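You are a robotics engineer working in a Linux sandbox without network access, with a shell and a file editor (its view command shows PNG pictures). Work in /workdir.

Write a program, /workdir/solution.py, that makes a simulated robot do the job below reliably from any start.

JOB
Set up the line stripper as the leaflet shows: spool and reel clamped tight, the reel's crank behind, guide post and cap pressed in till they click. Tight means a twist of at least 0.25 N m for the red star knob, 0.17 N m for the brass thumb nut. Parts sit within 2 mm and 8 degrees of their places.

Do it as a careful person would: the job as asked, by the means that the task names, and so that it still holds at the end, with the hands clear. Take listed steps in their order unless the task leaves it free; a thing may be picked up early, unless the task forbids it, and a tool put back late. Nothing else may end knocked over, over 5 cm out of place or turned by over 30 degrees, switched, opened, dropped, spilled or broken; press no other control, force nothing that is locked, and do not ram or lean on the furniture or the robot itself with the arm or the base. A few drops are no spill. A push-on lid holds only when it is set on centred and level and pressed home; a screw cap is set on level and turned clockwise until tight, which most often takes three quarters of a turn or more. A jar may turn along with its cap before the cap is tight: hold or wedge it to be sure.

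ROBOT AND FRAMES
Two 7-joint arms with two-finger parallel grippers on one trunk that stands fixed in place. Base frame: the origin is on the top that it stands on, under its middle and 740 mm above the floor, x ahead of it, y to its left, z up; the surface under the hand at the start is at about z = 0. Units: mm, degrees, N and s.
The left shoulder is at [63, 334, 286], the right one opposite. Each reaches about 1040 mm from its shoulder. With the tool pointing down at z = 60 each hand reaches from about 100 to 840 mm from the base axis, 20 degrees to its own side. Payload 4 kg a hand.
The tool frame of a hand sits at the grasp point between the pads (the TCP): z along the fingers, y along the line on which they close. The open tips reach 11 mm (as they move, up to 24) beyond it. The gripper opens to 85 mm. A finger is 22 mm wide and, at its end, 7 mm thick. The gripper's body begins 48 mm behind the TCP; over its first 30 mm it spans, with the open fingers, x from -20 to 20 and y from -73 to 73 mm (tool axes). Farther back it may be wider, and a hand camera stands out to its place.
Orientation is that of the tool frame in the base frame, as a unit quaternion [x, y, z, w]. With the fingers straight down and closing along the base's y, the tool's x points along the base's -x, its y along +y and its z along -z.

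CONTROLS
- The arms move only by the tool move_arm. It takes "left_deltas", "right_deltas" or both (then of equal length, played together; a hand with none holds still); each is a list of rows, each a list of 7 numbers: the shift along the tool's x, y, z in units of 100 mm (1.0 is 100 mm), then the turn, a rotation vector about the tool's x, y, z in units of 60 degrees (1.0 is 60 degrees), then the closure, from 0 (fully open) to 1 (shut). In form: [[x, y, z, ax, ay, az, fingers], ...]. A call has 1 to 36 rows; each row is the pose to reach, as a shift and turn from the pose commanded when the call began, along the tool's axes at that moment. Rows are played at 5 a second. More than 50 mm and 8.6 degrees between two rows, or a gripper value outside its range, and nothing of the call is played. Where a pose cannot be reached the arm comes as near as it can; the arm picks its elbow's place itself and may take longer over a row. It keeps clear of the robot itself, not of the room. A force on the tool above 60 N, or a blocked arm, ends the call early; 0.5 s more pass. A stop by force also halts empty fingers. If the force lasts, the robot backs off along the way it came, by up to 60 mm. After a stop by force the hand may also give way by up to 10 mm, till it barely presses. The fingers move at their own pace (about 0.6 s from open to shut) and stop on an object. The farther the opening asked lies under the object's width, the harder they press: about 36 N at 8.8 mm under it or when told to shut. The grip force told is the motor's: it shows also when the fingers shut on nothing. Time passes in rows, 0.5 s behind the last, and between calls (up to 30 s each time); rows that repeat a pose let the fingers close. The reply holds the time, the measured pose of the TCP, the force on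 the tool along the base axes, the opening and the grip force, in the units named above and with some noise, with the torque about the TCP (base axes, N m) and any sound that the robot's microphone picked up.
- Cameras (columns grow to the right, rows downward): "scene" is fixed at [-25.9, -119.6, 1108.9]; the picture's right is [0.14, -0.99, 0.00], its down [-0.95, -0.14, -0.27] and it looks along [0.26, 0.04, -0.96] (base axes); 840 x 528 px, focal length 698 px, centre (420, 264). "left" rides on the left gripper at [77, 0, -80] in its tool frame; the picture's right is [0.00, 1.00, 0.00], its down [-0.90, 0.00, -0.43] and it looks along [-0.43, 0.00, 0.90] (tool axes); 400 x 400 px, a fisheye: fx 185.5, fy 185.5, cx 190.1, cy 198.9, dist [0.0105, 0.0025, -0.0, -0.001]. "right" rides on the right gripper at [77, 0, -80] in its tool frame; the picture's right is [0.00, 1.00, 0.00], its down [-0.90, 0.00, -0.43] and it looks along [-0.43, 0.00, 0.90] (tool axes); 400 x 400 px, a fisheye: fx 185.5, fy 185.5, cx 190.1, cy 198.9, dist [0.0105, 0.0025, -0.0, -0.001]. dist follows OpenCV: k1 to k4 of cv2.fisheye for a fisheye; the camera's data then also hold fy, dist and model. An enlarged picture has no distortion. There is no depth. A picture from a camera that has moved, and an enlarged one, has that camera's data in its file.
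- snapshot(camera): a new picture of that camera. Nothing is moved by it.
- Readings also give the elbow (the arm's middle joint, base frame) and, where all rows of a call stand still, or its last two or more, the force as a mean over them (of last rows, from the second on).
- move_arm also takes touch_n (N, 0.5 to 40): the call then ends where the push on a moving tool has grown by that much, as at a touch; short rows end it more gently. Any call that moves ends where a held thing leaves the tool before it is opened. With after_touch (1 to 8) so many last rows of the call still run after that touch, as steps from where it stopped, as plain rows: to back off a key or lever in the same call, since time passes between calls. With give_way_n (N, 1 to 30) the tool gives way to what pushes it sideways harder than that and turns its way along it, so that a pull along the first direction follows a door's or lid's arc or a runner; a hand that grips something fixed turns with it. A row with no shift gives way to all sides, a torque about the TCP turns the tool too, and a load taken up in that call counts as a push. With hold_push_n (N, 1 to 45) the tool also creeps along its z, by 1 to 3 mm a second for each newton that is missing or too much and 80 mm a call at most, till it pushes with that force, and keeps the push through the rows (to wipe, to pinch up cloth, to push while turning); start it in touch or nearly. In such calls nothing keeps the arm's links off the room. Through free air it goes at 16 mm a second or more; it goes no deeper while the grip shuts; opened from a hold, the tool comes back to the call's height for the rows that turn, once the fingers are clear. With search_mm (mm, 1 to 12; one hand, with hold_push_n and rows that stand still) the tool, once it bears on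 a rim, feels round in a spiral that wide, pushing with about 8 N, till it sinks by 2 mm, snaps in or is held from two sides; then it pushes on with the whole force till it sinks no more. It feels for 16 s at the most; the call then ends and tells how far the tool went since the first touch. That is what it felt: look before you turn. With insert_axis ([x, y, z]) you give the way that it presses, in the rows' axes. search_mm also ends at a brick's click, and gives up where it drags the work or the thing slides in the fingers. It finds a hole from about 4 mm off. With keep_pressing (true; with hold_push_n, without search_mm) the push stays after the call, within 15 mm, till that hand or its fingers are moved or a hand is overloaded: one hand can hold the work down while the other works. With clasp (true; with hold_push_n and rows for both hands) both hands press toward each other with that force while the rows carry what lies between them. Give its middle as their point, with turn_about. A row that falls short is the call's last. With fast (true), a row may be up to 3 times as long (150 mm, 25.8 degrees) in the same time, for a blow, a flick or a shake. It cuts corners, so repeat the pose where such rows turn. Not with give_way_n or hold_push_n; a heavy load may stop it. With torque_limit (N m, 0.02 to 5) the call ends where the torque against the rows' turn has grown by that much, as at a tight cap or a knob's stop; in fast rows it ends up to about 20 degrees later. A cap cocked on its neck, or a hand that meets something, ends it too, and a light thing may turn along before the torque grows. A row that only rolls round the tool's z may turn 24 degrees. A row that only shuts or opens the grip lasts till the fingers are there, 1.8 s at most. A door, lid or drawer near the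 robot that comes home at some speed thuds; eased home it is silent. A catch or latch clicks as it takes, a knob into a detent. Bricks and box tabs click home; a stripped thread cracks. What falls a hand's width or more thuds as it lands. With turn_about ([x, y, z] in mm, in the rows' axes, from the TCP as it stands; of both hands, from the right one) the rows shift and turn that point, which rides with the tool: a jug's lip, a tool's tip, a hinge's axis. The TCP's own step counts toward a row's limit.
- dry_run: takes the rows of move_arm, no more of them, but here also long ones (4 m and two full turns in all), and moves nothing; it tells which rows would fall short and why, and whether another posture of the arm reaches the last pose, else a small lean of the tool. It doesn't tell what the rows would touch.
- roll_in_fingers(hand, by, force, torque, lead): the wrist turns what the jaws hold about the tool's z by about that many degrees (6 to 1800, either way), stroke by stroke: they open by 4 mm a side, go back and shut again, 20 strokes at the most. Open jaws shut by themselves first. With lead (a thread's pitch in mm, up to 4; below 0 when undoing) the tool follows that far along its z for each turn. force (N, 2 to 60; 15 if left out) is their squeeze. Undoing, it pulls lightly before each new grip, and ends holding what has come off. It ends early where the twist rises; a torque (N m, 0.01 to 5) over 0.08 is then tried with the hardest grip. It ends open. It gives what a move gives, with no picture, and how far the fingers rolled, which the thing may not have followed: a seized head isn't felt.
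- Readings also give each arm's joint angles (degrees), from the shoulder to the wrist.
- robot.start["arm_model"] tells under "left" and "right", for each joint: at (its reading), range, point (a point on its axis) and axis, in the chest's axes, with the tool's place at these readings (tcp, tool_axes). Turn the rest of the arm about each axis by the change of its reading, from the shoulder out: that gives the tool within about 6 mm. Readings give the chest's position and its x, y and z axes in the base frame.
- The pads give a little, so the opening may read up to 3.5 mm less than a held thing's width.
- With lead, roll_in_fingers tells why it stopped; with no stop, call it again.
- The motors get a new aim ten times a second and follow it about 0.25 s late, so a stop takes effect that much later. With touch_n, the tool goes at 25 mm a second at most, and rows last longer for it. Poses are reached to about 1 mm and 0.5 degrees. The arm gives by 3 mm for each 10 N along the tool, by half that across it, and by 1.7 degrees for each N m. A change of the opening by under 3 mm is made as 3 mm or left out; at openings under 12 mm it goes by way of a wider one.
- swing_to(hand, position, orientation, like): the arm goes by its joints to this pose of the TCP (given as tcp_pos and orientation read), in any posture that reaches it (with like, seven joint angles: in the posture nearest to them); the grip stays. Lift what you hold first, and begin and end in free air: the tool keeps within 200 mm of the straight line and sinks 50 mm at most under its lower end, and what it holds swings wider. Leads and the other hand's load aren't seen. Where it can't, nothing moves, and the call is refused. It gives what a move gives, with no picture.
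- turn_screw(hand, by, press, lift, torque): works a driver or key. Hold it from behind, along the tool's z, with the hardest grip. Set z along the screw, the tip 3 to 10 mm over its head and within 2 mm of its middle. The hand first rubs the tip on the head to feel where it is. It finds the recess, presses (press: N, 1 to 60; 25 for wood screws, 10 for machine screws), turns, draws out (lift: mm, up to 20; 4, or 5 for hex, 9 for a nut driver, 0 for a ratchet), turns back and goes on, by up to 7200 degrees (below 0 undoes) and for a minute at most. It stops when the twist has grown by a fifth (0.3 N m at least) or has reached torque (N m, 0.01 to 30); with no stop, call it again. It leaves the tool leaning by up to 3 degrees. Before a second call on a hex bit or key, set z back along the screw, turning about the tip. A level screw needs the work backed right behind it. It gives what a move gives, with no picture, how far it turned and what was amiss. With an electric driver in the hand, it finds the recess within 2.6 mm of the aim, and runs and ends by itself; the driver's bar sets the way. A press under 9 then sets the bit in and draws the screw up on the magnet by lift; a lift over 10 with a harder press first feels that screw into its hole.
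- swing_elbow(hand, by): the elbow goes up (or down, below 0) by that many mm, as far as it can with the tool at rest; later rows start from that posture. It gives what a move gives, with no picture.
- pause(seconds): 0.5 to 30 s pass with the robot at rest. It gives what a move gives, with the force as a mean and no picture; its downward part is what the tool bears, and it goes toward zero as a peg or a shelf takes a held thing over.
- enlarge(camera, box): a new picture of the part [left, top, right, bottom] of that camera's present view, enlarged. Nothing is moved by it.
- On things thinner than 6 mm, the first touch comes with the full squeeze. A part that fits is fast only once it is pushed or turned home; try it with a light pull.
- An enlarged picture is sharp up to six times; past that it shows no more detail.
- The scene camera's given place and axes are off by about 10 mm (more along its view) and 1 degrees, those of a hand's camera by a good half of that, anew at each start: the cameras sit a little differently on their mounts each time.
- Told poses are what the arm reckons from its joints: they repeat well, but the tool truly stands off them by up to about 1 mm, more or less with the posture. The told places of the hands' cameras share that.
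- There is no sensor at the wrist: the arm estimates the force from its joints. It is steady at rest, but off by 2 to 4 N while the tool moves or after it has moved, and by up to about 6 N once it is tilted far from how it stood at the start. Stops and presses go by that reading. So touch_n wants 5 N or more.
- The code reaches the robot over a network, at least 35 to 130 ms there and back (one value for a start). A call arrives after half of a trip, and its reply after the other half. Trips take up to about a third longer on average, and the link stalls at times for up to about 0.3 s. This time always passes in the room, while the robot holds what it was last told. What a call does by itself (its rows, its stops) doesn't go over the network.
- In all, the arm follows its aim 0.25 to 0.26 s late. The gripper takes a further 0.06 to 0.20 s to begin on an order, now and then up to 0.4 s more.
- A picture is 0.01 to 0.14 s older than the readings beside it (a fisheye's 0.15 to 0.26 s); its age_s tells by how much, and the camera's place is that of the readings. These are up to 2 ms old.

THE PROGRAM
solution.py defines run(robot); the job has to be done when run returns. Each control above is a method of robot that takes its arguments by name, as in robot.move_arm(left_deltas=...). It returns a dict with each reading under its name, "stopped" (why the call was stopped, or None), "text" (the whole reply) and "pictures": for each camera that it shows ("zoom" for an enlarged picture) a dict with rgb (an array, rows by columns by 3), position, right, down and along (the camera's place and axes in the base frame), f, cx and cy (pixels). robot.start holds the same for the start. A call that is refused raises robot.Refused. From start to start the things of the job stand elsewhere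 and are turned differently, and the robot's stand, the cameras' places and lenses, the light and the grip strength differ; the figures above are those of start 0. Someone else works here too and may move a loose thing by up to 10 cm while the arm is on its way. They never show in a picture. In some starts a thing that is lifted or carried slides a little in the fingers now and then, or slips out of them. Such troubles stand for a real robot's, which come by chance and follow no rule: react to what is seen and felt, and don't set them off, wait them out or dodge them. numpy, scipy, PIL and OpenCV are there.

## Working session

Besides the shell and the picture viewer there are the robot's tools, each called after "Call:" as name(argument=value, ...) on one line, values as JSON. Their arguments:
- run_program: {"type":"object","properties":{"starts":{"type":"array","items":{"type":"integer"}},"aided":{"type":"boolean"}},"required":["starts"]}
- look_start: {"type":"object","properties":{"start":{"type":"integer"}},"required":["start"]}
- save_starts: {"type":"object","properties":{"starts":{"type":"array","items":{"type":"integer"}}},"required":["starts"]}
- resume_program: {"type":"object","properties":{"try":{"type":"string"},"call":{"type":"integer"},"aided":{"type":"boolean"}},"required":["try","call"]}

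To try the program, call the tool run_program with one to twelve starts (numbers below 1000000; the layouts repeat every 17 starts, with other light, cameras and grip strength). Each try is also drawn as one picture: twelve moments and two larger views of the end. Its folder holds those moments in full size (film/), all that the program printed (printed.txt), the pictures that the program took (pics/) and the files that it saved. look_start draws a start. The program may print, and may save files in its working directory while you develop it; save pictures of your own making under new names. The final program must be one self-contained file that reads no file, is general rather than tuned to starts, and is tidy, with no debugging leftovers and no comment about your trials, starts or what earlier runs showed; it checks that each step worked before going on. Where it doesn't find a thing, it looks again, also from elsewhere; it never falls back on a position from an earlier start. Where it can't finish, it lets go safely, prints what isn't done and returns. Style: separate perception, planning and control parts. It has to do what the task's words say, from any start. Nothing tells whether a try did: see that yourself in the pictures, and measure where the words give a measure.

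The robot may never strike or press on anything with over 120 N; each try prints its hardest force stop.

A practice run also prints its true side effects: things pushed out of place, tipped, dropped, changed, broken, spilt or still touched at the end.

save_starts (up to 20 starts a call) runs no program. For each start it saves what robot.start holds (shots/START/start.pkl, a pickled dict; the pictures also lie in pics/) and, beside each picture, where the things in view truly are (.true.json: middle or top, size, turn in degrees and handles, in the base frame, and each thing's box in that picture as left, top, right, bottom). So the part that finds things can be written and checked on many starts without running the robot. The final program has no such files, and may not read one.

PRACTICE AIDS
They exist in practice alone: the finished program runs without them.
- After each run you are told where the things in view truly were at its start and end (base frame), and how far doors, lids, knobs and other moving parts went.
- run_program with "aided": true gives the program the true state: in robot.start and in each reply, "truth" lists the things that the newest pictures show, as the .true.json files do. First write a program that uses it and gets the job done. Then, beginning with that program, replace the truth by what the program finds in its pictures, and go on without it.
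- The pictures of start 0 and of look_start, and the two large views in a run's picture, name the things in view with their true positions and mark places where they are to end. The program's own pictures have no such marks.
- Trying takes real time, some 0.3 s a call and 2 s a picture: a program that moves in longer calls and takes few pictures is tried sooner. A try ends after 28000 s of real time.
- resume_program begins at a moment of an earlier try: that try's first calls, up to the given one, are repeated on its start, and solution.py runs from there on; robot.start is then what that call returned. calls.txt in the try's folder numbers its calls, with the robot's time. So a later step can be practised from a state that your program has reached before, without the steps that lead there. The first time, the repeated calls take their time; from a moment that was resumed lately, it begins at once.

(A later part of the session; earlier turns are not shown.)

```bash
cd /workdir && cat src/h_job.py
```

```text
# ======================================================================================
# The job: looking round
# ======================================================================================

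SURVEY_POINTS = ((-155, 450), (145, 450), (145, 150), (-155, 150))    # in the stripper's frame, for the left hand
SEARCH_ORDER = (REEL, SPOOL, POST, KNOB, CAP, PLATE, DISC, CLAMP, NUT, ROLLER)


class Lookout:
    """Moves the cameras about, and keeps the world up to date."""

    def __init__(self, rig):
        self.rig, self.world = rig, rig.world

    def _first_look(self):
        """Looks from high above until the stripper shows. Gives its pose and the views."""
        rig, views = self.rig, []
        rig.spread_out()
        for aside in (0, 120):
            for hand, arm in rig.arms.items():
                views += arm.camera.wide(rig.solids)
                for tool in calibration_poses(hand, aside):
                    if self._try_to_go(hand, tool):
                        views += arm.camera.wide(rig.solids)
                arm.camera.balance = white_balance([view for view in views if view.camera is arm.camera])
                rig.park()
            calibrate(views)
            stripper = find_stripper(views)
            if stripper.score >= POSSIBLE:
                return stripper.frame, views
        raise Trouble("the stripper is not to be seen")

    def survey(self):
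        """Calibrates the cameras and finds the stripper, the furniture and the parts."""
        rig, world = self.rig, self.world
        stripper, views = self._first_look()
        world.things = [Thing(STRIPPER, stripper), Thing(UNSEEN, stripper)]
        world.things.append(Thing(LEAFLET, find_leaflet(stripper, views, TRUNK + world.stripper.solids).frame))
        rig.spread_out()
        views += self._sweep((0, 0, 0))
        calibrate(views)
        world.things = [Thing(STRIPPER, find_stripper(views).frame)]
        world.things.append(Thing(LEAFLET, find_leaflet(world.stripper.frame, views, world.screens).frame))
        world.things += [Thing(board.shape, board.frame) for board in find_boards(self._bench, views, world.screens)]
        for any_attitude, kind in itertools.product((False, True), SEARCH_ORDER):
            count = self.missing(kind)
            fits = find_parts(kind, count + 2, self._bench, views, world, any_attitude)[:count] if count else []
            world.things += [Thing(kind.shape, found.frame, kind) for found in fits if found.score >= SURE]
        for kind in SEARCH_ORDER:
            self._follow_up(kind, self._bench, views)

    @property
    def _bench(self):
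        return apply(self.world.stripper.frame, BENCH)

    def missing(self, kind):
        return sum(other is kind for other, _ in STEPS) - sum(thing.kind is kind for thing in self.world.things)

    def _sweep(self, offset):
        """Wide views of the whole bench."""
        views = []
        for hand in sorted(SIDES, key=lambda hand: hand != self.rig.arm.hand):
            for x, y in SURVEY_POINTS[::-1]:
                point = apply(self.world.stripper.frame, (x, y * SIDES[hand], 0)) + offset
                if self._go_to_see(point, 100, 430, [hand], TRUNK):
                    views += self.rig.arm.camera.wide(self.rig.solids)
        return views

    def _go_to_see(self, point, radius, distance, hands, screens, eyes=()):
        """Brings the camera of one of these hands to where it sees the point. Tells whether it could."""
        rig = self.rig
        options = {hand: viewpoint(Space(hand, self.world), screens, point, radius, distance, rig.arms[hand].tool, eyes)
                   for hand in hands}
        hands = sorted(hands, key=lambda hand: options[hand][0] + 8 * (hand != rig.arm.hand))
        return any(self._try_to_go(hand, options[hand][1]) for hand in hands if options[hand][1] is not None)

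    def _try_to_go(self, hand, tool):
        try:
            self.rig.use(hand)
            self.rig.go(tool)
        except Trouble as trouble:
            print(f"A view is left out: {trouble}.")
            return False
        return True

    def _views_of(self, part, count):
        """Close views of a part from different sides."""
        rig, radius, views = self.rig, part.shape.radius, []
        screens = self.world.without(part).screens
        point = part.middle + UP * (part.solids.tops.max() - part.middle[2]) / 2
        for _ in range(count):
            if self._go_to_see(point, 0.8 * radius, 200 + radius, SIDES, screens, [view.eye for view in views]):
                views.append(rig.arm.camera.close(rig.arm.tool, part.middle, radius + 20, rig.solids))
        return views

    def _look_for(self, kind, frame, least=SURE):
        """Takes a close look at where a missing part may lie."""
        part = Thing(kind.shape, frame, kind)
        self.world.things.append(part)
        try:
            found = refit(part, self._views_of(part, 3), self.world)
        finally:
            self.world.things.remove(part)
        if found.score >= least and not self.world.accounts_for(found.middle):
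            self.world.things.append(Thing(kind.shape, found.frame, kind))

    def _follow_up(self, kind, area, views, least=SURE):
        """Goes to each place where these views may show a missing part."""
        for found in find_parts(kind, 4, area, views, self.world, True)[:4] if self.missing(kind) else []:
            if self.missing(kind) and found.score >= POSSIBLE:
                self._look_for(kind, found.frame, least)

    def search(self, kind):
        """Looks all over the bench for a missing part."""
        missing, views = self.missing(kind), []
        for offset, least in (((40, 50, 0), SURE), ((-60, -60, 0), LIKELY)):
            if self.missing(kind) == missing:
                views += self._sweep(offset)
                self._follow_up(kind, self._bench, views, least)
                self.world.mirages = []

    def lose(self, part):
        """Looks for a part round where it was last, then at that very place and the seat below, then everywhere."""
        self.world.things.remove(part)
        kind, around, views = part.kind, part.middle * (1, 1, 0), []
        missing = self.missing(kind)
        for _ in range(3):
            if self._go_to_see(around, 100, 400, SIDES, TRUNK, [view.eye for view in views[::2]]):
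                views += self.rig.arm.camera.wide(self.rig.solids)
        self._follow_up(kind, np.clip([around - 250, around + 250], *self._bench), views)
        below = [shifted(seat, UP * kind.stays_up) for seat in self.world.seats(kind)
                 if length(seat[:2, 3] - around[:2]) < 40]
        for frame in [*below, part.frame]:
            if self.missing(kind) == missing:
                self._look_for(kind, frame)
        if self.missing(kind) == missing:
            self.search(kind)

    def inspect(self, part):
        """Measures where the part lies, and gives the views.
        If it is gone, or the fingers keep missing it, it is searched for."""
        views = self._views_of(part, 2)
        found = refit(part, views, self.world)
        if len(part.missed) >= 4:
            self.world.mirages = [part.middle]
        if len(part.missed) >= 4 or found.score < LIKELY:
            self.lose(part)
            raise Trouble(f"the {part.kind.name} was no longer in its place")
        part.frame = found.frame
        return views

    def recheck(self, part):
        """Measures how a fitted part lies now that another one covers some of it."""
        found = fit(part.shape, part.frame, self._views_of(part, 2), self.world.without(part).screens, 6, LEVEL_MOVES)
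        if found.score >= LIKELY:
            part.frame = found.frame

    def confirm(self, part, views):
        """A last look from over the part, just before the hand goes down."""
        rig, world = self.rig, self.world.without(part)
        view = rig.arm.camera.close(rig.arm.tool, part.middle, part.shape.radius + 12, rig.solids)
        found = fit(part.shape, part.frame, [view], world.screens, 3, LEVEL_MOVES)
        if found.score < 0.3 or length(found.middle - part.middle) > 3:
            return False
        views = views + [view]
        part.frame = levelled(fit(part.shape, part.frame, views, world.screens, 2), views, world).frame
        return True

    def look_in_hand(self):
        """Follows how the held part has moved in the fingers since the last such look."""
        arm, load = self.rig.arm, self.rig.arm.load
        shape = load.part.shape
        view = arm.camera.close(arm.tool, apply(arm.held, shape.middle), shape.radius + 10, self.rig.solids)
        expected = load.seen.frame if load.seen else load.in_tool
        seen = fit_in_hand(shape, expected, arm.tool, view, self.world.without(load.part).screens)
        if seen.score >= LIKELY:
            load.in_tool = slid(load, seen)
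            load.seen = seen


def slid(load, seen):
    """The pose of a held part after a look at it. The first look counts only where it clearly differs from the plan;
    later ones count by how they differ from the one before. A picture tells little about depth."""
    before = load.seen or Fit(seen.shape, load.in_tool)
    shift, sight = (seen.middle - before.middle) * (1, 0, 1), unit(before.middle - CAMERA_PLACE)
    if load.seen:
        shift *= length(np.cross(shift, sight)) > 0.6 or length(shift) > 7
    else:
        shift -= sight * shift[2] / sight[2]
        shift *= np.interp(length(shift), (1.5, 3), (0.3, 1))
    turn = min((turn_of(seen.frame @ inverse(frame)) for frame in (before.frame, load.in_tool)), key=length)
    turn *= length(turn) > 1.5 + (30 if load.seen else 90) / seen.shape.radius
    middle = apply(load.in_tool, seen.shape.middle)
    return twist(middle + shift, turn) @ pose(-middle) @ load.in_tool


# ======================================================================================
# The job: the leaflet's steps
# ======================================================================================

ATTEMPTS = 14


def misfit(part, seat):
    """How far the part is off its seat: sideways, upward and in its attitude."""
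    shape, local = part.shape, inverse(seat) @ part.frame
    offset = apply(local, shape.middle) - shape.middle
    if part.kind.reversible and local[2, 2] < 0:
        local = local @ pose(roll=180)
    turned = wrap(yaw_of(local), shape.period) if shape.period and not part.kind.lead else 0
    return length(offset[:2]), offset[2], max(tilt_of(local), abs(turned))


def sits(part, seat, raised=0.0):
    aside, above, angle = misfit(part, seat)
    return aside < 2.5 and -4 < above < raised + 2.5 and angle < 7


class Fitter:
    def __init__(self, robot):
        self.world = World()
        self.rig = Rig(robot, self.world)
        self.lookout = Lookout(self.rig)

    @property
    def undone(self):
        return [kind.name for kind, _ in STEPS[sum(thing.fitted for thing in self.world.things):]]

    def work(self):
        """Does the steps in their order."""
        self.lookout.survey()
        for kind, seat in STEPS:
            self._do_step(kind, self.world.stripper.frame @ seat)
            print(f"The {kind.name} is fitted.")

    def stand_back(self):
        self._free_hand()
        self.rig.park()

    def _do_step(self, kind, seat):
        for _ in range(ATTEMPTS):
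            try:
                self._free_hand()
                if self._advance(kind, seat):
                    return
            except Trouble as trouble:
                print(f"Trying again: {trouble}.")
        raise Trouble(f"the {kind.name} cannot be fitted")

    def _advance(self, kind, seat):
        """Does the next thing that the step needs. Tells whether the step is complete."""
        world, lookout = self.world, self.lookout
        if not world.loose(kind):
            lookout.search(kind)
        if not world.loose(kind):
            raise Trouble(f"no {kind.name} is to be seen")
        part = min(world.loose(kind), key=lambda part: length(part.middle - seat[:3, 3]) + 100 * len(part.missed))
        for other in list(hindrances(world, part, seat)):
            self._clear_away(other)
        views = lookout.inspect(part)
        if sits(part, seat, raised=kind.stays_up + 1):
            part.fitted = self._fasten(part, seat)
            if part.fitted:
                part.frame = shifted(part.frame, -UP * misfit(part, seat)[1])
            return part.fitted
        transfer = TransferPlanner(world, part).to(seat_target(kind, seat)) or set_aside(world, part, seat)
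        if transfer:
            self._carry_out(transfer, views)
        elif not any(self._clear_away(other) for other in crowders(world, part)):
            raise Trouble(f"there is no way to take the {kind.name}")
        return False

    def _clear_away(self, part):
        views = self.lookout.inspect(part)
        transfer = set_aside(self.world, part)
        if transfer:
            self._carry_out(transfer, views)
        return bool(transfer)

    def _carry_out(self, transfer, views):
        self._take(transfer, views)
        self._put(transfer.goal, transfer.target.entry)

    def _take(self, transfer, views):
        part, arm = transfer.part, self.rig.use(transfer.hand)
        tool = part.frame @ transfer.grasp
        missed, part.missed = part.missed, (*part.missed, tool)
        arm.set_opening(transfer.opening)
        self.rig.go(backed(tool, HOVER))
        if not self.lookout.confirm(part, views):
            raise Trouble(f"the {part.kind.name} is not where it was")
        try:
            grip(arm, transfer)
        except Trouble:
            arm.set_opening(transfer.opening)
            arm.follow([backed(tool, HOVER)], 15)
            raise
        part.missed = missed
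        self.lookout.look_in_hand()
        lift(arm, 25)
        self.rig.forget_clicks()

    def _put(self, goal, entry=0.0):
        """Brings the held part onto its seat, which has an entry height, or onto a free spot."""
        arm, load = self.rig.arm, self.rig.arm.load
        shape, name = load.part.shape, load.part.kind.name
        self.rig.go(shifted(goal, UP * (entry + 20)) @ inverse(load.in_tool))
        for _ in range(2):
            self.lookout.look_in_hand()
            if not can_place(self.world, arm.hand, load, goal, entry):
                if entry:
                    raise Trouble(f"the {name} has moved too far in the fingers")
                goal = shifted(arm.held, UP * (shape.lowest(goal) - shape.lowest(arm.held)))
            arm.follow([shifted(goal, UP * (entry + 10)) @ inverse(load.in_tool)], 6)
            if insert(arm, goal, entry) if entry else lower(arm, goal, 0) < 8:
                return let_go(arm)
            lift(arm, entry + 20 + (goal - arm.held)[2, 3])
        raise Trouble(f"the {name} does not go down")

    def _free_hand(self):
        """After a trouble: sets down what the hand still holds, or looks for what it has lost."""
        arm = self.rig.arm
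        if not arm.load:
            return
        load, part = arm.load, arm.load.part
        part.frame = arm.held
        try:
            arm.rest()
            self._put(plan_set_down(self.world, arm.hand, arm.tool, load))
        except Dropped:
            part.frame, arm.load = arm.held, None
            arm.set_opening(load.width + RELEASE_GAP)
            arm.follow([drawn_in(arm.hand, shifted(arm.tool, UP * 60))], 15)
            self.lookout.lose(part)

    def _fasten(self, part, seat):
        """Presses or screws a part home that lies on its seat. Tells whether it is fast."""
        if part.kind.clicks:
            return self.rig.clicked or self._press(part, seat)
        return self._screw(part, seat) if part.kind.lead else True

    def _press(self, part, seat):
        rig = self.rig
        hand, tool = plan_press(self.world, part, seat, rig.arm.hand, rig.arm.tool)
        arm = rig.use(hand)
        arm.set_opening(0)
        rig.go(shifted(tool, UP * 25))
        return press_home(arm, tool)

    def _go_to_turn(self, part, seat):
        """Brings a hand over a part on its thread, and gives the strokes that it can make there."""
        rig = self.rig
        strokes = plan_strokes(self.world, part, seat, rig.arm.hand)
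        if not strokes:
            raise Trouble(f"there is no room to turn the {part.kind.name}")
        rig.use(strokes.hand).set_opening(strokes.opening)
        rig.go(backed(strokes.start, HOVER))
        return strokes

    def _screw(self, part, seat):
        kind, strokes = part.kind, self._go_to_turn(part, seat)
        reached = tighten(self.rig.arm, kind, seat[:3, 3], strokes)
        print(f"The {kind.name} has taken a twist of {reached:.2f} N m.")
        part.frame = seat @ pose(yaw=yaw_of(self.rig.arm.tool @ FINGERS_DOWN))
        self.lookout.inspect(part)
        return reached >= kind.tight and sits(part, seat) and not (kind is NUT and self._straighten_clamp(part, seat))

    def _straighten_clamp(self, nut, nut_seat):
        """If the nut's clamp has turned, loosens the nut and pinches the clamp straight. Tells whether it did."""
        world, rig = self.world, self.rig
        seat = min(world.seats(CLAMP), key=lambda seat: length(seat[:3, 3] - nut.middle))
        clamp = min((thing for thing in world.things if thing.kind is CLAMP), key=lambda thing: misfit(thing, seat))
        self.lookout.recheck(clamp)
        turned = misfit(clamp, seat)[2]
        if turned < 5.5:
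            return False
        pinch = len(clamp.missed) < 2 and TransferPlanner(world, clamp, seat).to(seat_target(CLAMP, seat))
        if not pinch:
            print(f"A {CLAMP.name} stays turned by {turned:.0f} degrees.")
            return False
        clamp.missed += (seat @ pinch.grasp,)
        strokes = self._go_to_turn(nut, nut_seat)
        loosen(rig.arm, NUT, nut_seat[:3, 3], strokes)
        rig.use(pinch.hand).set_opening(pinch.opening)
        rig.go(backed(seat @ pinch.grasp, HOVER))
        squeeze(rig.arm, seat @ pinch.grasp)
        return True


def run(robot):
    fitter = Fitter(robot)
    for action in (fitter.work, fitter.stand_back):
        try:
            action()
        except Trouble as trouble:
            print(f"Stopped: {trouble}.")
    print(f"Not fitted: {', '.join(fitter.undone)}." if fitter.undone else "The stripper is set up.")
```

```bash
cd /workdir && cat src/e_planning.py
```

```text
# ======================================================================================
# Planning: reach, clearance, routes and viewpoints
# ======================================================================================

FINGERS_DOWN = pose(roll=180)
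WRIST_RANGE = (251.0, 724.0)
LINK_RADIUS = 55.0
AMPLE_ROOM = 20.0
# Degrees of care: clear of things; also well clear of the other hand; also of where a part may have been pushed to.
BARE, USUAL, WARY = range(3)


def tool_down(at, yaw, pitch=0.0, roll=0.0):
    """A tool pose. Yaw is the bearing of the camera's side; a positive pitch swings the tips that way."""
    return pose(at, yaw) @ FINGERS_DOWN @ pose(pitch=pitch, roll=roll)


def backed(tool, distance):
    return tool @ pose((0, 0, -distance))


def parking(hand, world):
    """Where an idle hand waits: high up, and well to the side of the stripper once that is found."""
    aside = 280.0
    if world.stripper:
        aside = max(SIDES[hand] * world.stripper.frame[1, 3] + 460, 480 if hand == "left" else 0)
    return tool_down((350, aside * SIDES[hand], 420), 0)


def wrist_of(tool):
    return tool[:3, 3] - HAND_LENGTH * tool[:3, 2]


def joints_of(hand, tool):
    """The posture with the elbow up: the shoulder's turn and pitch, the elbow's bend,
    the forearm's roll, the wrist's bend and the hand's roll."""
    def corner(side, other_side, opposite):
        return math.degrees(math.acos(max(-1, min(1, (side ** 2 + other_side ** 2 - opposite ** 2)
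                                                  / (2 * side * other_side)))))

    x, y, z = wrist_of(tool) - SHOULDERS[hand]
    span, turn = math.hypot(x, y, z), bearing((x, y))
    pitch = bearing((z, math.hypot(x, y))) - corner(UPPER_ARM, span, FOREARM)
    bend = 180 - corner(UPPER_ARM, FOREARM, span)
    wrist = pose(yaw=turn, pitch=pitch + bend).T @ tool
    return np.array([turn, pitch, bend, bearing(wrist[:2, 2]), bearing((wrist[2, 2], math.hypot(*wrist[:2, 2]))),
                     bearing((wrist[2, 0], -wrist[2, 1]))])


def elbow_at(hand, joints):
    return pose(SHOULDERS[hand], *joints[:2]) @ pose(UP * UPPER_ARM, 0, joints[2])


def tool_at(hand, joints):
    return elbow_at(hand, joints) @ pose(UP * FOREARM, *joints[3:5]) @ pose(UP * HAND_LENGTH, joints[5] + 180)


def swing_time(hand, start, goal):
    return float(np.abs(joints_of(hand, goal) - joints_of(hand, start)).max()) / 20


def strain(hand, tool):
    """By how much the pose lies beyond the arm's easy range, in mm or degrees; negative within it."""
    x, y, z = wrist_of(tool) - SHOULDERS[hand]
    span = math.hypot(x, y, z)
    turn, _, _, twisted, bent, rolled = np.abs(joints_of(hand, tool))
    return max(WRIST_RANGE[0] - span, span - WRIST_RANGE[1], 150 - math.hypot(x, y),
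               turn - 125, twisted - 110, bent - 108, 8 - bent, rolled - 163)


def reaches(hand, tool):
    return strain(hand, tool) <= 0


def drawn_in(hand, tool):
    """The pose shifted level, toward or away from the shoulder, until the wrist is within its range."""
    span = wrist_of(tool) - SHOULDERS[hand]
    allowed = np.clip(length(span), WRIST_RANGE[0] + 0.1, WRIST_RANGE[1] - 0.1)
    outward = span * (1, 1, 0)
    return shifted(tool, unit(outward) * np.sqrt(max(allowed ** 2 - span[2] ** 2, 0)) - outward)


def arm_solids(hand, tool, opening=FULL_OPENING):
    def link(start, end):
        return cylinder(LINK_RADIUS, (-40, length(end - start) + 40)).moved(twist(start, lean_of(end - start)))

    elbow, wrist = elbow_at(hand, joints_of(hand, tool))[:3, 3], wrist_of(tool)
    return joined([link(SHOULDERS[hand], elbow), link(elbow, wrist), link(apply(tool, (0, 0, -240)), wrist),
                   *(solids.moved(tool) for solids, _ in hand_solids(round(opening)))])


@dataclass
class Load:
    """A part in a hand: its pose in the tool frame, its width there, where it lay, and how the camera last saw it."""
    part: Thing
    in_tool: np.ndarray
    width: float = 0.0
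    origin: np.ndarray = None
    seen: Fit = None


@dataclass
class Route:
    """A straight way up, the stops of the swings across, and a straight way down."""
    up: list
    across: list
    down: list


class Space:
    """The room in which one arm moves while the other is parked."""

    def __init__(self, hand, world, care=USUAL):
        other, = set(SIDES) - {hand}
        parked = parking(other, world)
        self.hand = hand
        self.obstacles = world.obstacles + arm_solids(other, parked)
        if care >= USUAL:
            self.obstacles += cylinder(130, (-330, 60)).moved(parked)
        if care >= WARY:
            self.obstacles += joined(cylinder(part.shape.radius + 90, (0, part.solids.tops.max()), part.middle[:2])
                                     for part in world.loose())

    def hand_room(self, tool, opening):
        """By how much the hand and its arm clear everything, up to what counts as ample."""
        wrist, elbow = wrist_of(tool), elbow_at(self.hand, joints_of(self.hand, tool))[:3, 3]
        links = np.r_[np.linspace(elbow, wrist, 6), [wrist + 60 * tool[:3, 2]]]
        room = min(self.obstacles.distance(links).min() - LINK_RADIUS - 5, AMPLE_ROOM)
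        for points, middle, radius, margin in hand_points(round(opening)):
            near = self.obstacles.near(apply(tool, middle), radius + margin + room)
            if len(near.frames):
                room = min(room, near.distance(apply(tool, points)).min() - margin)
        return room

    def thing_room(self, shape, frame):
        near = self.obstacles.near(apply(frame, shape.middle), shape.radius + AMPLE_ROOM)
        return min(near.distance(apply(frame, shape.edges.points[::3])).min(), AMPLE_ROOM)

    def allows(self, tool, opening, room=0.0):
        return reaches(self.hand, tool) and self.hand_room(tool, opening) >= room

    def crowding(self, tools, opening, spare=0.0):
        """A cost that grows as the hand comes near things in these poses; infinite if it cannot take them."""
        cost = 0.0
        for tool in tools:
            room = self.hand_room(tool, opening) - spare if reaches(self.hand, tool) else -1
            if room < 0:
                return np.inf
            cost += 4 / (1 + room)
        return cost

    def way_out(self, tool, opening):
        """A cost that grows where the hand cannot simply rise from this pose."""
        way = [drawn_in(self.hand, shifted(tool, UP * rise)) for rise in (130, 260)]
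        return min(25, 3 * self.crowding(way, opening, 8))


class Router:
    """Finds a way between two poses for a hand with this opening and load."""

    def __init__(self, hand, world, opening, load, start, goal):
        self.hand, self.opening, self.load, self.ends = hand, opening, load, (start, goal)
        self.spaces = [Space(hand, world, care) for care in (BARE, USUAL, WARY)]
        self.slack = max(5, *(strain(hand, tool) + 2 for tool in self.ends))

    def route(self):
        """The route that crosses at the lowest safe height, else a roundabout one, else None."""
        least = min(0, *(self._room(tool, USUAL, None) - 1 for tool in self.ends))
        lowest = min(tool[2, 3] for tool in self.ends)
        for (care, room), height in itertools.product(((WARY, 15), (USUAL, 18), (USUAL, 6)),
                                                      np.arange(lowest, max(lowest + 1, 460), 20)):
            up, down = (self._ascent(tool, height) for tool in self.ends)
            across, stops = self._swings(*(joints_of(self.hand, leg[-1]) for leg in (up, down)))
            if (all(self._room(tool, care, self.load) >= room for tool in across)
                    and all(self._room(tool, USUAL, None) >= least for tool in up[1:] + down[1:])):
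                return Route(up, stops, down[::-1])
        return self._detour()

    def _detour(self):
        """Trees of short swings grow from both ends, at random, until one more swing can join them."""
        def room(tool):
            return min(self._room(tool, BARE, self.load), enough)

        def free(first, last):
            """Whether the swing has no narrow place, other than at its ends."""
            tools = self._swings(first, last)[0]
            least = min(room(tools[0]), room(tools[-1])) - 1
            rooms = list(itertools.takewhile(lambda value: value >= least, map(room, tools)))
            return len(rooms) == len(tools) and all(
                value + 1 >= min(max(rooms[:index + 1]), max(rooms[index:])) for index, value in enumerate(rooms))

        def way_up(tool):
            return max((self._ascent(tool, tool[2, 3] + rise) for rise in (0, 15, 30, 60)),
                       key=lambda leg: room(leg[-1]))

        enough = 8.0
        up, down = map(way_up, self.ends)
        trees = [[[joints_of(self.hand, leg[-1])]] for leg in (up, down)]
        random = np.random.default_rng()
        for tree in trees * 1000:
            way = tree[random.integers(len(tree))]
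            joints = way[-1] + random.normal(0, (10, 12, 16, 20, 20, 25))
            if room(tool_at(self.hand, joints)) >= enough and free(way[-1], joints):
                tree.append(way + [joints])
                out, back = (min(ways, key=lambda way: length(way[-1] - joints)) for ways in trees)
                if free(out[-1], back[-1]):
                    way = out + back[::-1]
                    stops = [stop for pair in zip(way, way[1:]) for stop in self._swings(*pair)[1]]
                    return Route(up, stops, down[::-1])
        return None

    def _swings(self, first, last):
        """The poses on the way from one posture to another, and those that cut it into short swings."""
        swings = int(np.abs(last - first)[:3].max() / 50) + 1
        steps = int(np.abs(last - first) @ (0.3, 0.3, 0.3, 0.15, 0.15, 0.08) / swings) + 1
        tools = [tool_at(self.hand, joints) for joints in np.linspace(first, last, swings * steps + 1)]
        return tools, tools[steps::steps]

    def _room(self, tool, care, load):
        space = self.spaces[care]
        if strain(self.hand, tool) > self.slack:
            return -np.inf
        return min(space.hand_room(tool, self.opening),
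                   space.thing_room(load.part.shape, tool @ load.in_tool) if load else AMPLE_ROOM)

    def _ascent(self, tool, height):
        rise = max(height - tool[2, 3], 0)
        steps = np.linspace(0, rise, int(np.ceil(rise / 25)) + 1)[1:]
        return [tool] + [drawn_in(self.hand, shifted(tool, UP * step)) for step in steps]


def calibration_poses(hand, aside):
    """Poses high over the middle of the table, turned and tilted differently."""
    side = SIDES[hand]
    stations = ((400, 200, 330, 40, 8, 0), (410, 140, 320, -10, 28, 0), (420, 40, 320, -40, -8, 12),
                (380, 170, 320, -95, 28, 0), (330, 60, 330, -165, 0, 0), (420, 130, 320, -170, 12, -18))
    return [tool_down((x, (y + aside) * side, z), yaw * side, pitch, roll * side)
            for x, y, z, yaw, pitch, roll in stations]


def viewpoint(space, screens, point, radius, distance, start, earlier=()):
    """The cost of, and a pose for, seeing the point: near the start, and unlike the earlier eyes."""
    options = []
    for yaw, pitch, aside, stretch in itertools.product(range(0, 360, 20), (0, -20, 20), (5, 25), (1, 1.3, 1.7)):
        tool = tool_down((0, 0, 0), yaw, pitch)
        sight = (tool @ pose(pitch=-aside))[:3, 2]
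        tool[:3, 3] = point - stretch * distance * sight - tool[:3, :3] @ CAMERA_PLACE
        likeness = sum(max(0, 50 - angle_between(sight, point - eye)) for eye in earlier)
        way = 0.7 * swing_time(space.hand, start, tool)
        options.append((way + likeness / 2 + abs(pitch) / 20 + 10 * (stretch - 1), tool))
    spots = point + radius * np.r_[heading(np.arange(0, 360, 45)), [UP * 0]]
    best = (np.inf, None)
    for cost, tool in sorted(options, key=lambda option: option[0]):
        if cost >= best[0]:
            break
        if space.allows(tool, FULL_OPENING, AMPLE_ROOM):
            cost += 25 * screens.hide(apply(tool, CAMERA_PLACE), spots).mean()
            best = min(best, (cost, tool), key=lambda option: option[0])
    return best
```

```bash
cd /workdir && cat src/d_finding.py
```

```text
# ======================================================================================
# Perception: fitting shapes to pictures
# ======================================================================================


def sample(image, pixels):
    pixels = np.ascontiguousarray(pixels, np.float32)
    return cv2.remap(image, pixels, None, cv2.INTER_LINEAR, borderMode=cv2.BORDER_REPLICATE)


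def outline(view, edges):
    """Where the edges lie in the picture, and which way is across them."""
    pixels = view.project(edges.points)
    along = unit(view.project(edges.points + 0.1 * edges.tangents) - pixels)
    return pixels, along[:, ::-1] * (-1, 1)


def edge_evidence(view, edges, pivot, reach):
    """For each edge sample: the places across it, in mm, of the three clearest edges within the reach;
    how clear they are; and how far the sample moves for each shift and turn about the pivot."""
    pixels, across = outline(view, edges)
    scale = view.scale(pivot)
    count = int(reach * scale) + 4
    steps = np.arange(-count, count + 1)
    lines = pixels[:, None] + steps[:, None] * across[:, None]
    sideways = across[:, None, ::-1] * (1, -1) * max(1.0, 0.4 * scale)
    profiles = sum(sample(view.shades, lines + shift * sideways) for shift in (-1, 0, 1)) / 3
    slope = length(np.gradient(profiles, axis=1))
    before, here, after = slope[:, :-2], slope[:, 1:-1], slope[:, 2:]
    peaks = np.where((here > before) & (here >= after), here, 0)
    places = steps[1:-1] + np.clip((after - before) / (4 * here - 2 * before - 2 * after + 1e-9), -0.5, 0.5)
    clearest = np.argsort(-peaks, axis=1)[:, :3]
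    places, peaks = (np.take_along_axis(values, clearest, axis=1) for values in (places, peaks))
    moves = np.stack([((view.project(edges.points + axis) - pixels) * across).sum(axis=1) for axis in np.eye(3)], 1)
    turns = np.radians(np.cross(edges.points - pivot, moves))
    return (places / scale, peaks ** 2 / (peaks ** 2 + 0.05 ** 2), np.c_[moves, turns] / scale,
            np.full(len(pixels), np.hypot(0.3, 0.5 / scale)))


def colour_match(shape, frame, view, screens):
    """How well the shape's colour fills its outline and ends there, and what share of the shape shows."""
    front = shape.skin.at_most(300).moved(frame).facing(view.eye)
    front = front.only(~shape.solids.moved(frame).hide(view.eye, front.points))
    skin = view.visible(front, screens)
    weights = (unit(view.eye - skin.points) * skin.first).sum(axis=1)
    if len(weights) < 3:
        return 0.0, 1e-9
    pixels, ways = view.project(apply(frame, shape.edges.points)), heading(np.arange(0, 360, 20))[:, :2]
    around = pixels[(pixels @ ways.T).argmax(axis=0)] + ways * (2 + 1.5 * view.scale(frame[:3, 3]))
    mask = view.mask(shape.colour)
    inside = np.average(sample(mask, [view.project(skin.points)])[0], weights=weights)
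    match = min(1.0, 0.25 + inside) * (1 - 0.25 * sample(mask, [around]).mean())
    return match, len(weights) / max(len(front.points), 20)


@dataclass
class Fit:
    shape: Shape
    frame: np.ndarray
    score: float = 0.0          # how far the pictures bear out the shape's edges and colour, from 0 to 1
    agreement: float = 0.0      # the same for its visible edges alone

    @property
    def middle(self):
        return apply(self.frame, self.shape.middle)

    def __lt__(self, other):
        return self.score < other.score


def fit(shape, frame, views, screens, slack, doubt=(30, 30, 30, 20, 20, 20), axes=np.eye(3)):
    """Moves a shape by about the slack at most, until its edges lie on those of the pictures.

    The doubt tells how far it may be expected to shift along and turn about the given axes.
    """
    to_axes = np.kron(np.eye(2), axes.T)
    stiffness = to_axes.T @ np.diag(8.0 / np.square(doubt)) @ to_axes
    screens = [view.screens_before(apply(frame, shape.middle), shape.radius, screens) for view in views]
    total, samples = np.zeros(6), shape.edges.at_most(1200)
    for width in slack * np.array([0.6, 0.3, 0.12, 0, 0]):
        pivot, solids, edges = apply(frame, shape.middle), shape.solids.moved(frame), samples.moved(frame)
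        seen = [(view, view.visible(edges, solids + others)) for view, others in zip(views, screens)]
        evidence = [edge_evidence(view, part, pivot, 2 * width + 0.6) for view, part in seen if len(part.points) > 8]
        if not evidence:
            return Fit(shape, frame)
        places, clearness, motion, noise = (np.concatenate(field) for field in zip(*evidence))
        step = np.zeros(6)
        for share in (1, 1, 0.8, 0.65, 0.5):
            blur = np.hypot(share * width, noise)
            votes = clearness * np.exp(-0.5 * ((places - (motion @ step)[:, None]) / blur[:, None]) ** 2)
            support = votes.sum(axis=1)
            aims = (votes * places).sum(axis=1) / (support + 1e-9)
            weighted = motion.T * support / (support + 0.4) / blur ** 2
            step = np.linalg.solve(weighted @ motion + stiffness, weighted @ aims - stiffness @ total)
        if not shape.period:
            step[3:] -= frame[:3, 2] * (step[3:] @ frame[:3, 2])
        total += step
        frame = twist(pivot + step[:3], step[3:]) @ pose(-pivot) @ frame
    matches, shares = zip(*(colour_match(shape, frame, *pair) for pair in zip(views, screens)))
    in_sight, agreement = min(1.0, 1.7 * max(shares)), float(votes.max(axis=1).mean())
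    score = shape.telling * agreement * in_sight * float(np.average(matches, weights=shares))
    return Fit(shape, frame, score, agreement)


# ======================================================================================
# Perception: searching for things
# ======================================================================================

LEVELS = (10, 12, 22, 28, 56)       # the heights of the faces on which a part may lie
PERCH_LEVELS = (*LEVELS, 38, 70, 139, 160)
CLEAR, SURE, LIKELY, POSSIBLE = 0.55, 0.45, 0.35, 0.15     # scores of a fit
LEVEL_MOVES = (30, 30, 0.01, 0.001, 0.001, 20)
UPRIGHT_MOVES = (30, 30, 30, 0.001, 0.001, 20)
TILTS = ((15, 30, 45, 60), (75, 90, 105), (120, 135, 150, 165, 180))    # leaning, on the side, upside down
ASKEW = [pose(yaw=yaw) for yaw in range(-16, 17, 2)]


def best_views(views, points, screens, count):
    """Some views that show these points well, from different sides."""
    middle = points.mean(axis=0)
    worth = {}
    for view in views:
        shown = points[view.shows(view.project(points))]
        if len(shown):
            before = view.screens_before(middle, length(points - middle).max(), screens)
            worth[view] = (np.sum(~before.hide(view.eye, shown)) / len(points)) ** 2 * view.scale(middle) ** 0.5
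    chosen = []
    while len(chosen) < count and max(worth.values(), default=0) > 0:
        chosen.append(max(worth, key=worth.get))
        sight = chosen[-1].eye - middle
        worth = {view: value * min(1, 0.5 + angle_between(view.eye - middle, sight) / 50)
                 for view, value in worth.items() if view not in chosen}
    return chosen


def scan(shape, attitudes, spots, views, screens, pitch):
    """Tries the shape in each attitude at each spot: its heart over the spot, its lowest point level with it.
    Gives the best placing for each attitude."""
    middle = np.append(spots[:, :2].mean(axis=0), spots[:, 2].max())
    edges = shape.edges.at_most(250 + 20 * len(shape.solids.frames))
    screens = [view.screens_before(middle, 1.5 * shape.radius, screens) for view in views]
    placings = []
    for attitude in attitudes:
        frame = shifted(attitude, middle - (*apply(attitude, shape.heart)[:2], shape.lowest(attitude)))
        heart, solids, moved = apply(frame, shape.heart), shape.solids.moved(frame), edges.moved(frame)
        scores, count = np.zeros(len(spots)), 10
        for view, others in zip(views, screens):
            pixels, across = outline(view, view.visible(moved, solids + others))
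            if len(pixels):
                shrink = max(1, round(pitch * view.scale(heart) / 2))
                shifts = view.project(heart + spots - middle) - view.project(heart)
                field = sample(view.edge_field(shrink), (pixels + 0.5) / shrink - 0.5 + shifts[:, None] / shrink)
                doubled = np.c_[across[:, 0] ** 2 - across[:, 1] ** 2, 2 * across[:, 0] * across[:, 1]]
                scores += field.reshape(len(spots), -1) @ np.float32(doubled.ravel())
                count += len(pixels)
        placings.append(Fit(shape, shifted(frame, spots[scores.argmax()] - middle), scores.max() / count))
    return sorted(placings, reverse=True)


def search_pitch(shape):
    return float(np.clip(shape.radius / 12, 2, 6))


def upright_attitudes(shape):
    step = np.degrees(1.6 * search_pitch(shape) / shape.radius) * (3 if shape.period == 90 else 1)
    return [pose(yaw=yaw) for yaw in spread(shape.period / 2, step)]


def tilted_attitudes(shape, tilts):
    spins = {0: (0,), 60: (0, 15, 30, 45), 90: (0, 30, 60), 180: (0, 90), 360: QUARTERS}[shape.period]
    step = np.degrees(2 * search_pitch(shape) / shape.radius)
    return [pose(yaw=yaw, pitch=tilt) @ pose(yaw=spin) for tilt in tilts for spin in spins
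            for yaw in spread(180, step / (np.sin(np.radians(tilt)) + 0.02 if shape.period in (0, 90) else 1))]


def coloured_patches(shape, area, views, screens, ground=Solids(), height=None):
    """Patches of spots within the area (two corners) where the shape's colour shows, the clearest first."""
    pitch, size = search_pitch(shape), length(shape.skin.points - shape.heart).mean()
    xs, ys = (np.arange(low, high, 2 * pitch) for low, high in zip(area[0][:2], area[1][:2]))
    floor = grid(xs, ys, [0])
    floor[:, 2] = ground.heights(floor, PERCH_LEVELS)
    points = floor + UP * (height or shape.skin.points[:, 2].max())
    sightings = []
    for view in views:
        pixels = view.project(points)
        shown = np.flatnonzero(view.shows(pixels))
        columns, rows = pixels[shown].round().astype(int).T
        sightings.append((shown, view.mask(shape.colour)[rows, columns]))
    shown, votes = (np.concatenate(field) for field in zip(*sightings))
    share = np.bincount(shown, votes, len(points)) / (np.bincount(shown, None, len(points)) + 0.3)
    share[share < 0.2] = 0
    voted = np.flatnonzero(share)
    share[voted] *= ~screens.hide(points[voted] + UP * 300, points[voted] + UP * 5)
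    share, around = (cv2.GaussianBlur(share.reshape(len(xs), -1), (0, 0), blur * size / pitch) for blur in (0.25, 0.8))
    peak = cv2.dilate(share, np.ones((2 * int(0.5 * size / pitch) + 1,) * 2))
    share = np.where((share > 0.1) & (share > 0.8 * peak), np.maximum(share - around, 0) + 0.1 * share, 0).ravel()
    patches = []
    while share.any():
        within = length((floor - floor[share.argmax()])[:, :2]) < 10 + 0.36 * shape.radius
        share[within] = 0
        levels = set(floor[within, 2]) - {0, 10, 12} | ({0, 5.5, 11} if floor[within, 2].min() < 15 else set())
        offsets = grid(spread(pitch, pitch), spread(pitch, pitch), sorted(levels) if len(ground.frames) else [0])
        patches.append((floor[within, None] * (1, 1, 0) + offsets).reshape(-1, 3))
    return patches


def settle(shape, attitudes, spots, views, screens, tries=2, doubt=(30, 30, 30, 20, 20, 20)):
    """The best fit of the shape that starts from one of these attitudes and spots."""
    pitch = search_pitch(shape)
    return max(fit(shape, placing.frame, views, screens, 1.6 * pitch, doubt)
               for placing in scan(shape, attitudes, spots, views, screens, pitch)[:tries])


def find_flat(shape, attitudes, patches, views, screens):
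    """Fits of a large thing that stands flat on the table, the best first."""
    fits = []
    for spots in patches:
        nominal = spots.mean(axis=0) + shape.edges.at_most(60).points - shape.heart * (1, 1, 0) + UP * 15
        fits.append(settle(shape, attitudes, spots, best_views(views, nominal, screens, 7), screens, doubt=LEVEL_MOVES))
    return sorted(fits, reverse=True)


def find_stripper(views):
    patches = coloured_patches(STRIPPER, ((0, -600), (750, 750)), views, TRUNK)[:3]
    return max(find_flat(STRIPPER, ASKEW, patches, views, TRUNK), default=Fit(STRIPPER, pose()))


def find_leaflet(stripper, views, screens):
    spots = apply(stripper, grid(np.arange(230, 330, 6), np.arange(-200, 200, 6), [4]))
    return find_flat(LEAFLET, ASKEW, [spots], views, screens)[0]


def find_boards(area, views, screens):
    boards = []
    for shape, count in ((WIDE_BOARD, 2), (NARROW_BOARD, 1)):
        taken = joined(box(125, 100, (0, 60)).moved(board.frame) for board in boards)
        patches = coloured_patches(shape, area, views, screens + taken)[:3 * count]
        boards += distinct(find_flat(shape, upright_attitudes(shape), patches, views, screens))[:count]
    return boards


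def distinct(fits):
    """The fits without those that lie within a better one."""
    kept = []
    for found in sorted(fits, reverse=True):
        if all(other.shape.solids.moved(other.frame).distance(found.middle)[0] > 3 for other in kept):
            kept.append(found)
    return kept


def resting(found, screens):
    """The fit, marked down if it sinks into the table or into another thing."""
    points = found.shape.edges.points[::3]
    points = apply(found.frame, points[points[:, 2] > found.shape.sunk - 0.1])
    near = screens.near(found.middle, found.shape.radius)
    gaps = points[:, 2] - near.heights(points, LEVELS[:2])
    depth = -min(near.distance(points).min(), points[:, 2].min(), np.percentile(gaps, 5))
    return Fit(found.shape, found.frame, found.score * float(np.interp(depth, (2.5, 6), (1, 0.3))))


def either_way(kind, found, views, screens):
    """The better of this fit and of the same turned over or, for the reel, turned round."""
    shape = kind.shape
    flips = [pose(yaw=180)] if kind is REEL else [] if kind.reversible else [pose(roll=180)]
    turned = [fit(shape, found.frame @ pose(shape.heart) @ flip @ pose(-shape.heart), views, screens, 3)
              for flip in flips]
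    return max(resting(option, screens) for option in [found] + turned)


def place_part(kind, spots, views, screens, any_attitude):
    """The best fit of a part at these spots."""
    shape = kind.shape
    options = [settle(shape, upright_attitudes(shape), spots, views, screens, tries=2 if shape.period else 1)]
    if any_attitude:
        options += [settle(shape, tilted_attitudes(shape, tilts), spots, views, screens)
                    for tilts in TILTS[:2 if kind.reversible else 3]]
    return either_way(kind, max(options, key=lambda option: resting(option, screens)), views, screens)


def find_parts(kind, count, area, views, world, any_attitude):
    """Fits for that many of the likeliest places of such a part in the area, the most certain first."""
    shape, screens, places = kind.shape, world.screens, []
    for spots in coloured_patches(shape, area, views, screens, world.perches)[:150]:
        nominal = spots.mean(axis=0) + shape.radius * 0.8 * heading(np.arange(0, 360, 45)) + UP * (shape.middle[2] + 12)
        chosen = best_views(views, nominal, screens, 4)
        placing = scan(shape, upright_attitudes(shape), spots, chosen[:2], screens, search_pitch(shape))[0]
        places.append((resting(placing, screens).score + placing.score, spots, chosen))
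    likeliest = sorted(range(len(places)), key=lambda number: -places[number][0])[:count]
    if any_attitude:
        likeliest = {*likeliest, *range(min(count, len(places)))}
    fits = [place_part(kind, *places[number][1:], screens, any_attitude) for number in likeliest]
    for board in world.things:
        if kind is POST and board.shape is NARROW_BOARD:
            frame = board.frame @ pose(POST_HOLDER)
            chosen = best_views(views, apply(frame, grid([0], [0], [30, 70, 100])), screens, 4)
            fits.append(fit(shape, frame, chosen, screens, 4))
    return [found for found in distinct(fits) if not world.accounts_for(found.middle)]


def refit(part, views, world):
    """The pose of a part that lies about where it is thought to, from close views."""
    shape, frame, screens = part.shape, part.frame, world.without(part).screens
    found = fit(shape, frame, views, screens, 4)
    stayed = part.handled and length(found.middle - part.middle) < 2 and found.agreement >= LIKELY
    if stayed and found.score > POSSIBLE:
        found.score = max(found.score, SURE)
    if not (part.handled and found.score >= SURE):
        found = either_way(part.kind, found, views, screens)
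        if found.score < CLEAR:
            offsets = spread(8 + 0.3 * shape.radius, search_pitch(shape))
            middle = apply(frame, shape.heart) * (1, 1, 0)
            levels = {shape.lowest(frame), *world.ground.heights(middle + 3 * grid(offsets, offsets, [0]), LEVELS)}
            spots = middle + grid(offsets, offsets, sorted(levels))
            found = max(found, place_part(part.kind, spots, views, screens, True))
    return levelled(found, views, world.without(part))


def levelled(found, views, world):
    """A part that lies nearly level does so exactly, and right on a known face, if the views allow that."""
    shape = found.shape
    lean = lean_of(shape.resting_axis(found.frame))
    if length(lean) > 14:
        return found
    frame = twist(found.middle, -lean) @ pose(-found.middle) @ found.frame
    under = world.ground.heights(apply(frame, shape.edges.at_most(20).points), LEVELS)
    gap = min(shape.lowest(frame) - under, key=abs)
    options = [(frame, UPRIGHT_MOVES)]
    if abs(gap) < 3.6 and not (shape.sunk and tilt_of(frame) < 1):
        options.insert(0, (shifted(frame, -UP * gap), LEVEL_MOVES))
    for start, moves in options:
        level = fit(shape, start, views, world.screens, 2.5, moves)
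        if level.score > 0.62 * found.score:
            return Fit(shape, level.frame, found.score)
    return found


def fit_in_hand(shape, in_tool, tool, view, screens):
    """How a held part lies in the tool frame. The jaws let it slide along the pads and turn between them."""
    def attempt(slide, doubt, handicap):
        slack = 4 if any(slide) else 2.5
        found = fit(shape, tool @ shifted(in_tool, slide), [view], screens, slack, doubt, tool[:3, :3])
        return Fit(shape, inverse(tool) @ found.frame, (found.score > POSSIBLE) * found.agreement - handicap)

    sliding, turning = (20, 0.5, 20, 0.3, 0.5, 0.5), (20, 0.5, 20, 0.3, 15, 5)
    found = max(attempt((0, 0, 0), sliding, 0), attempt((0, 0, 0), turning, 0.02))
    if found.score < CLEAR:
        found = max(found, *(attempt(slide, turning, 0.05) for slide in grid((-4, 0, 4), [0], (-4, 1, 4, 8))))
    return found
```

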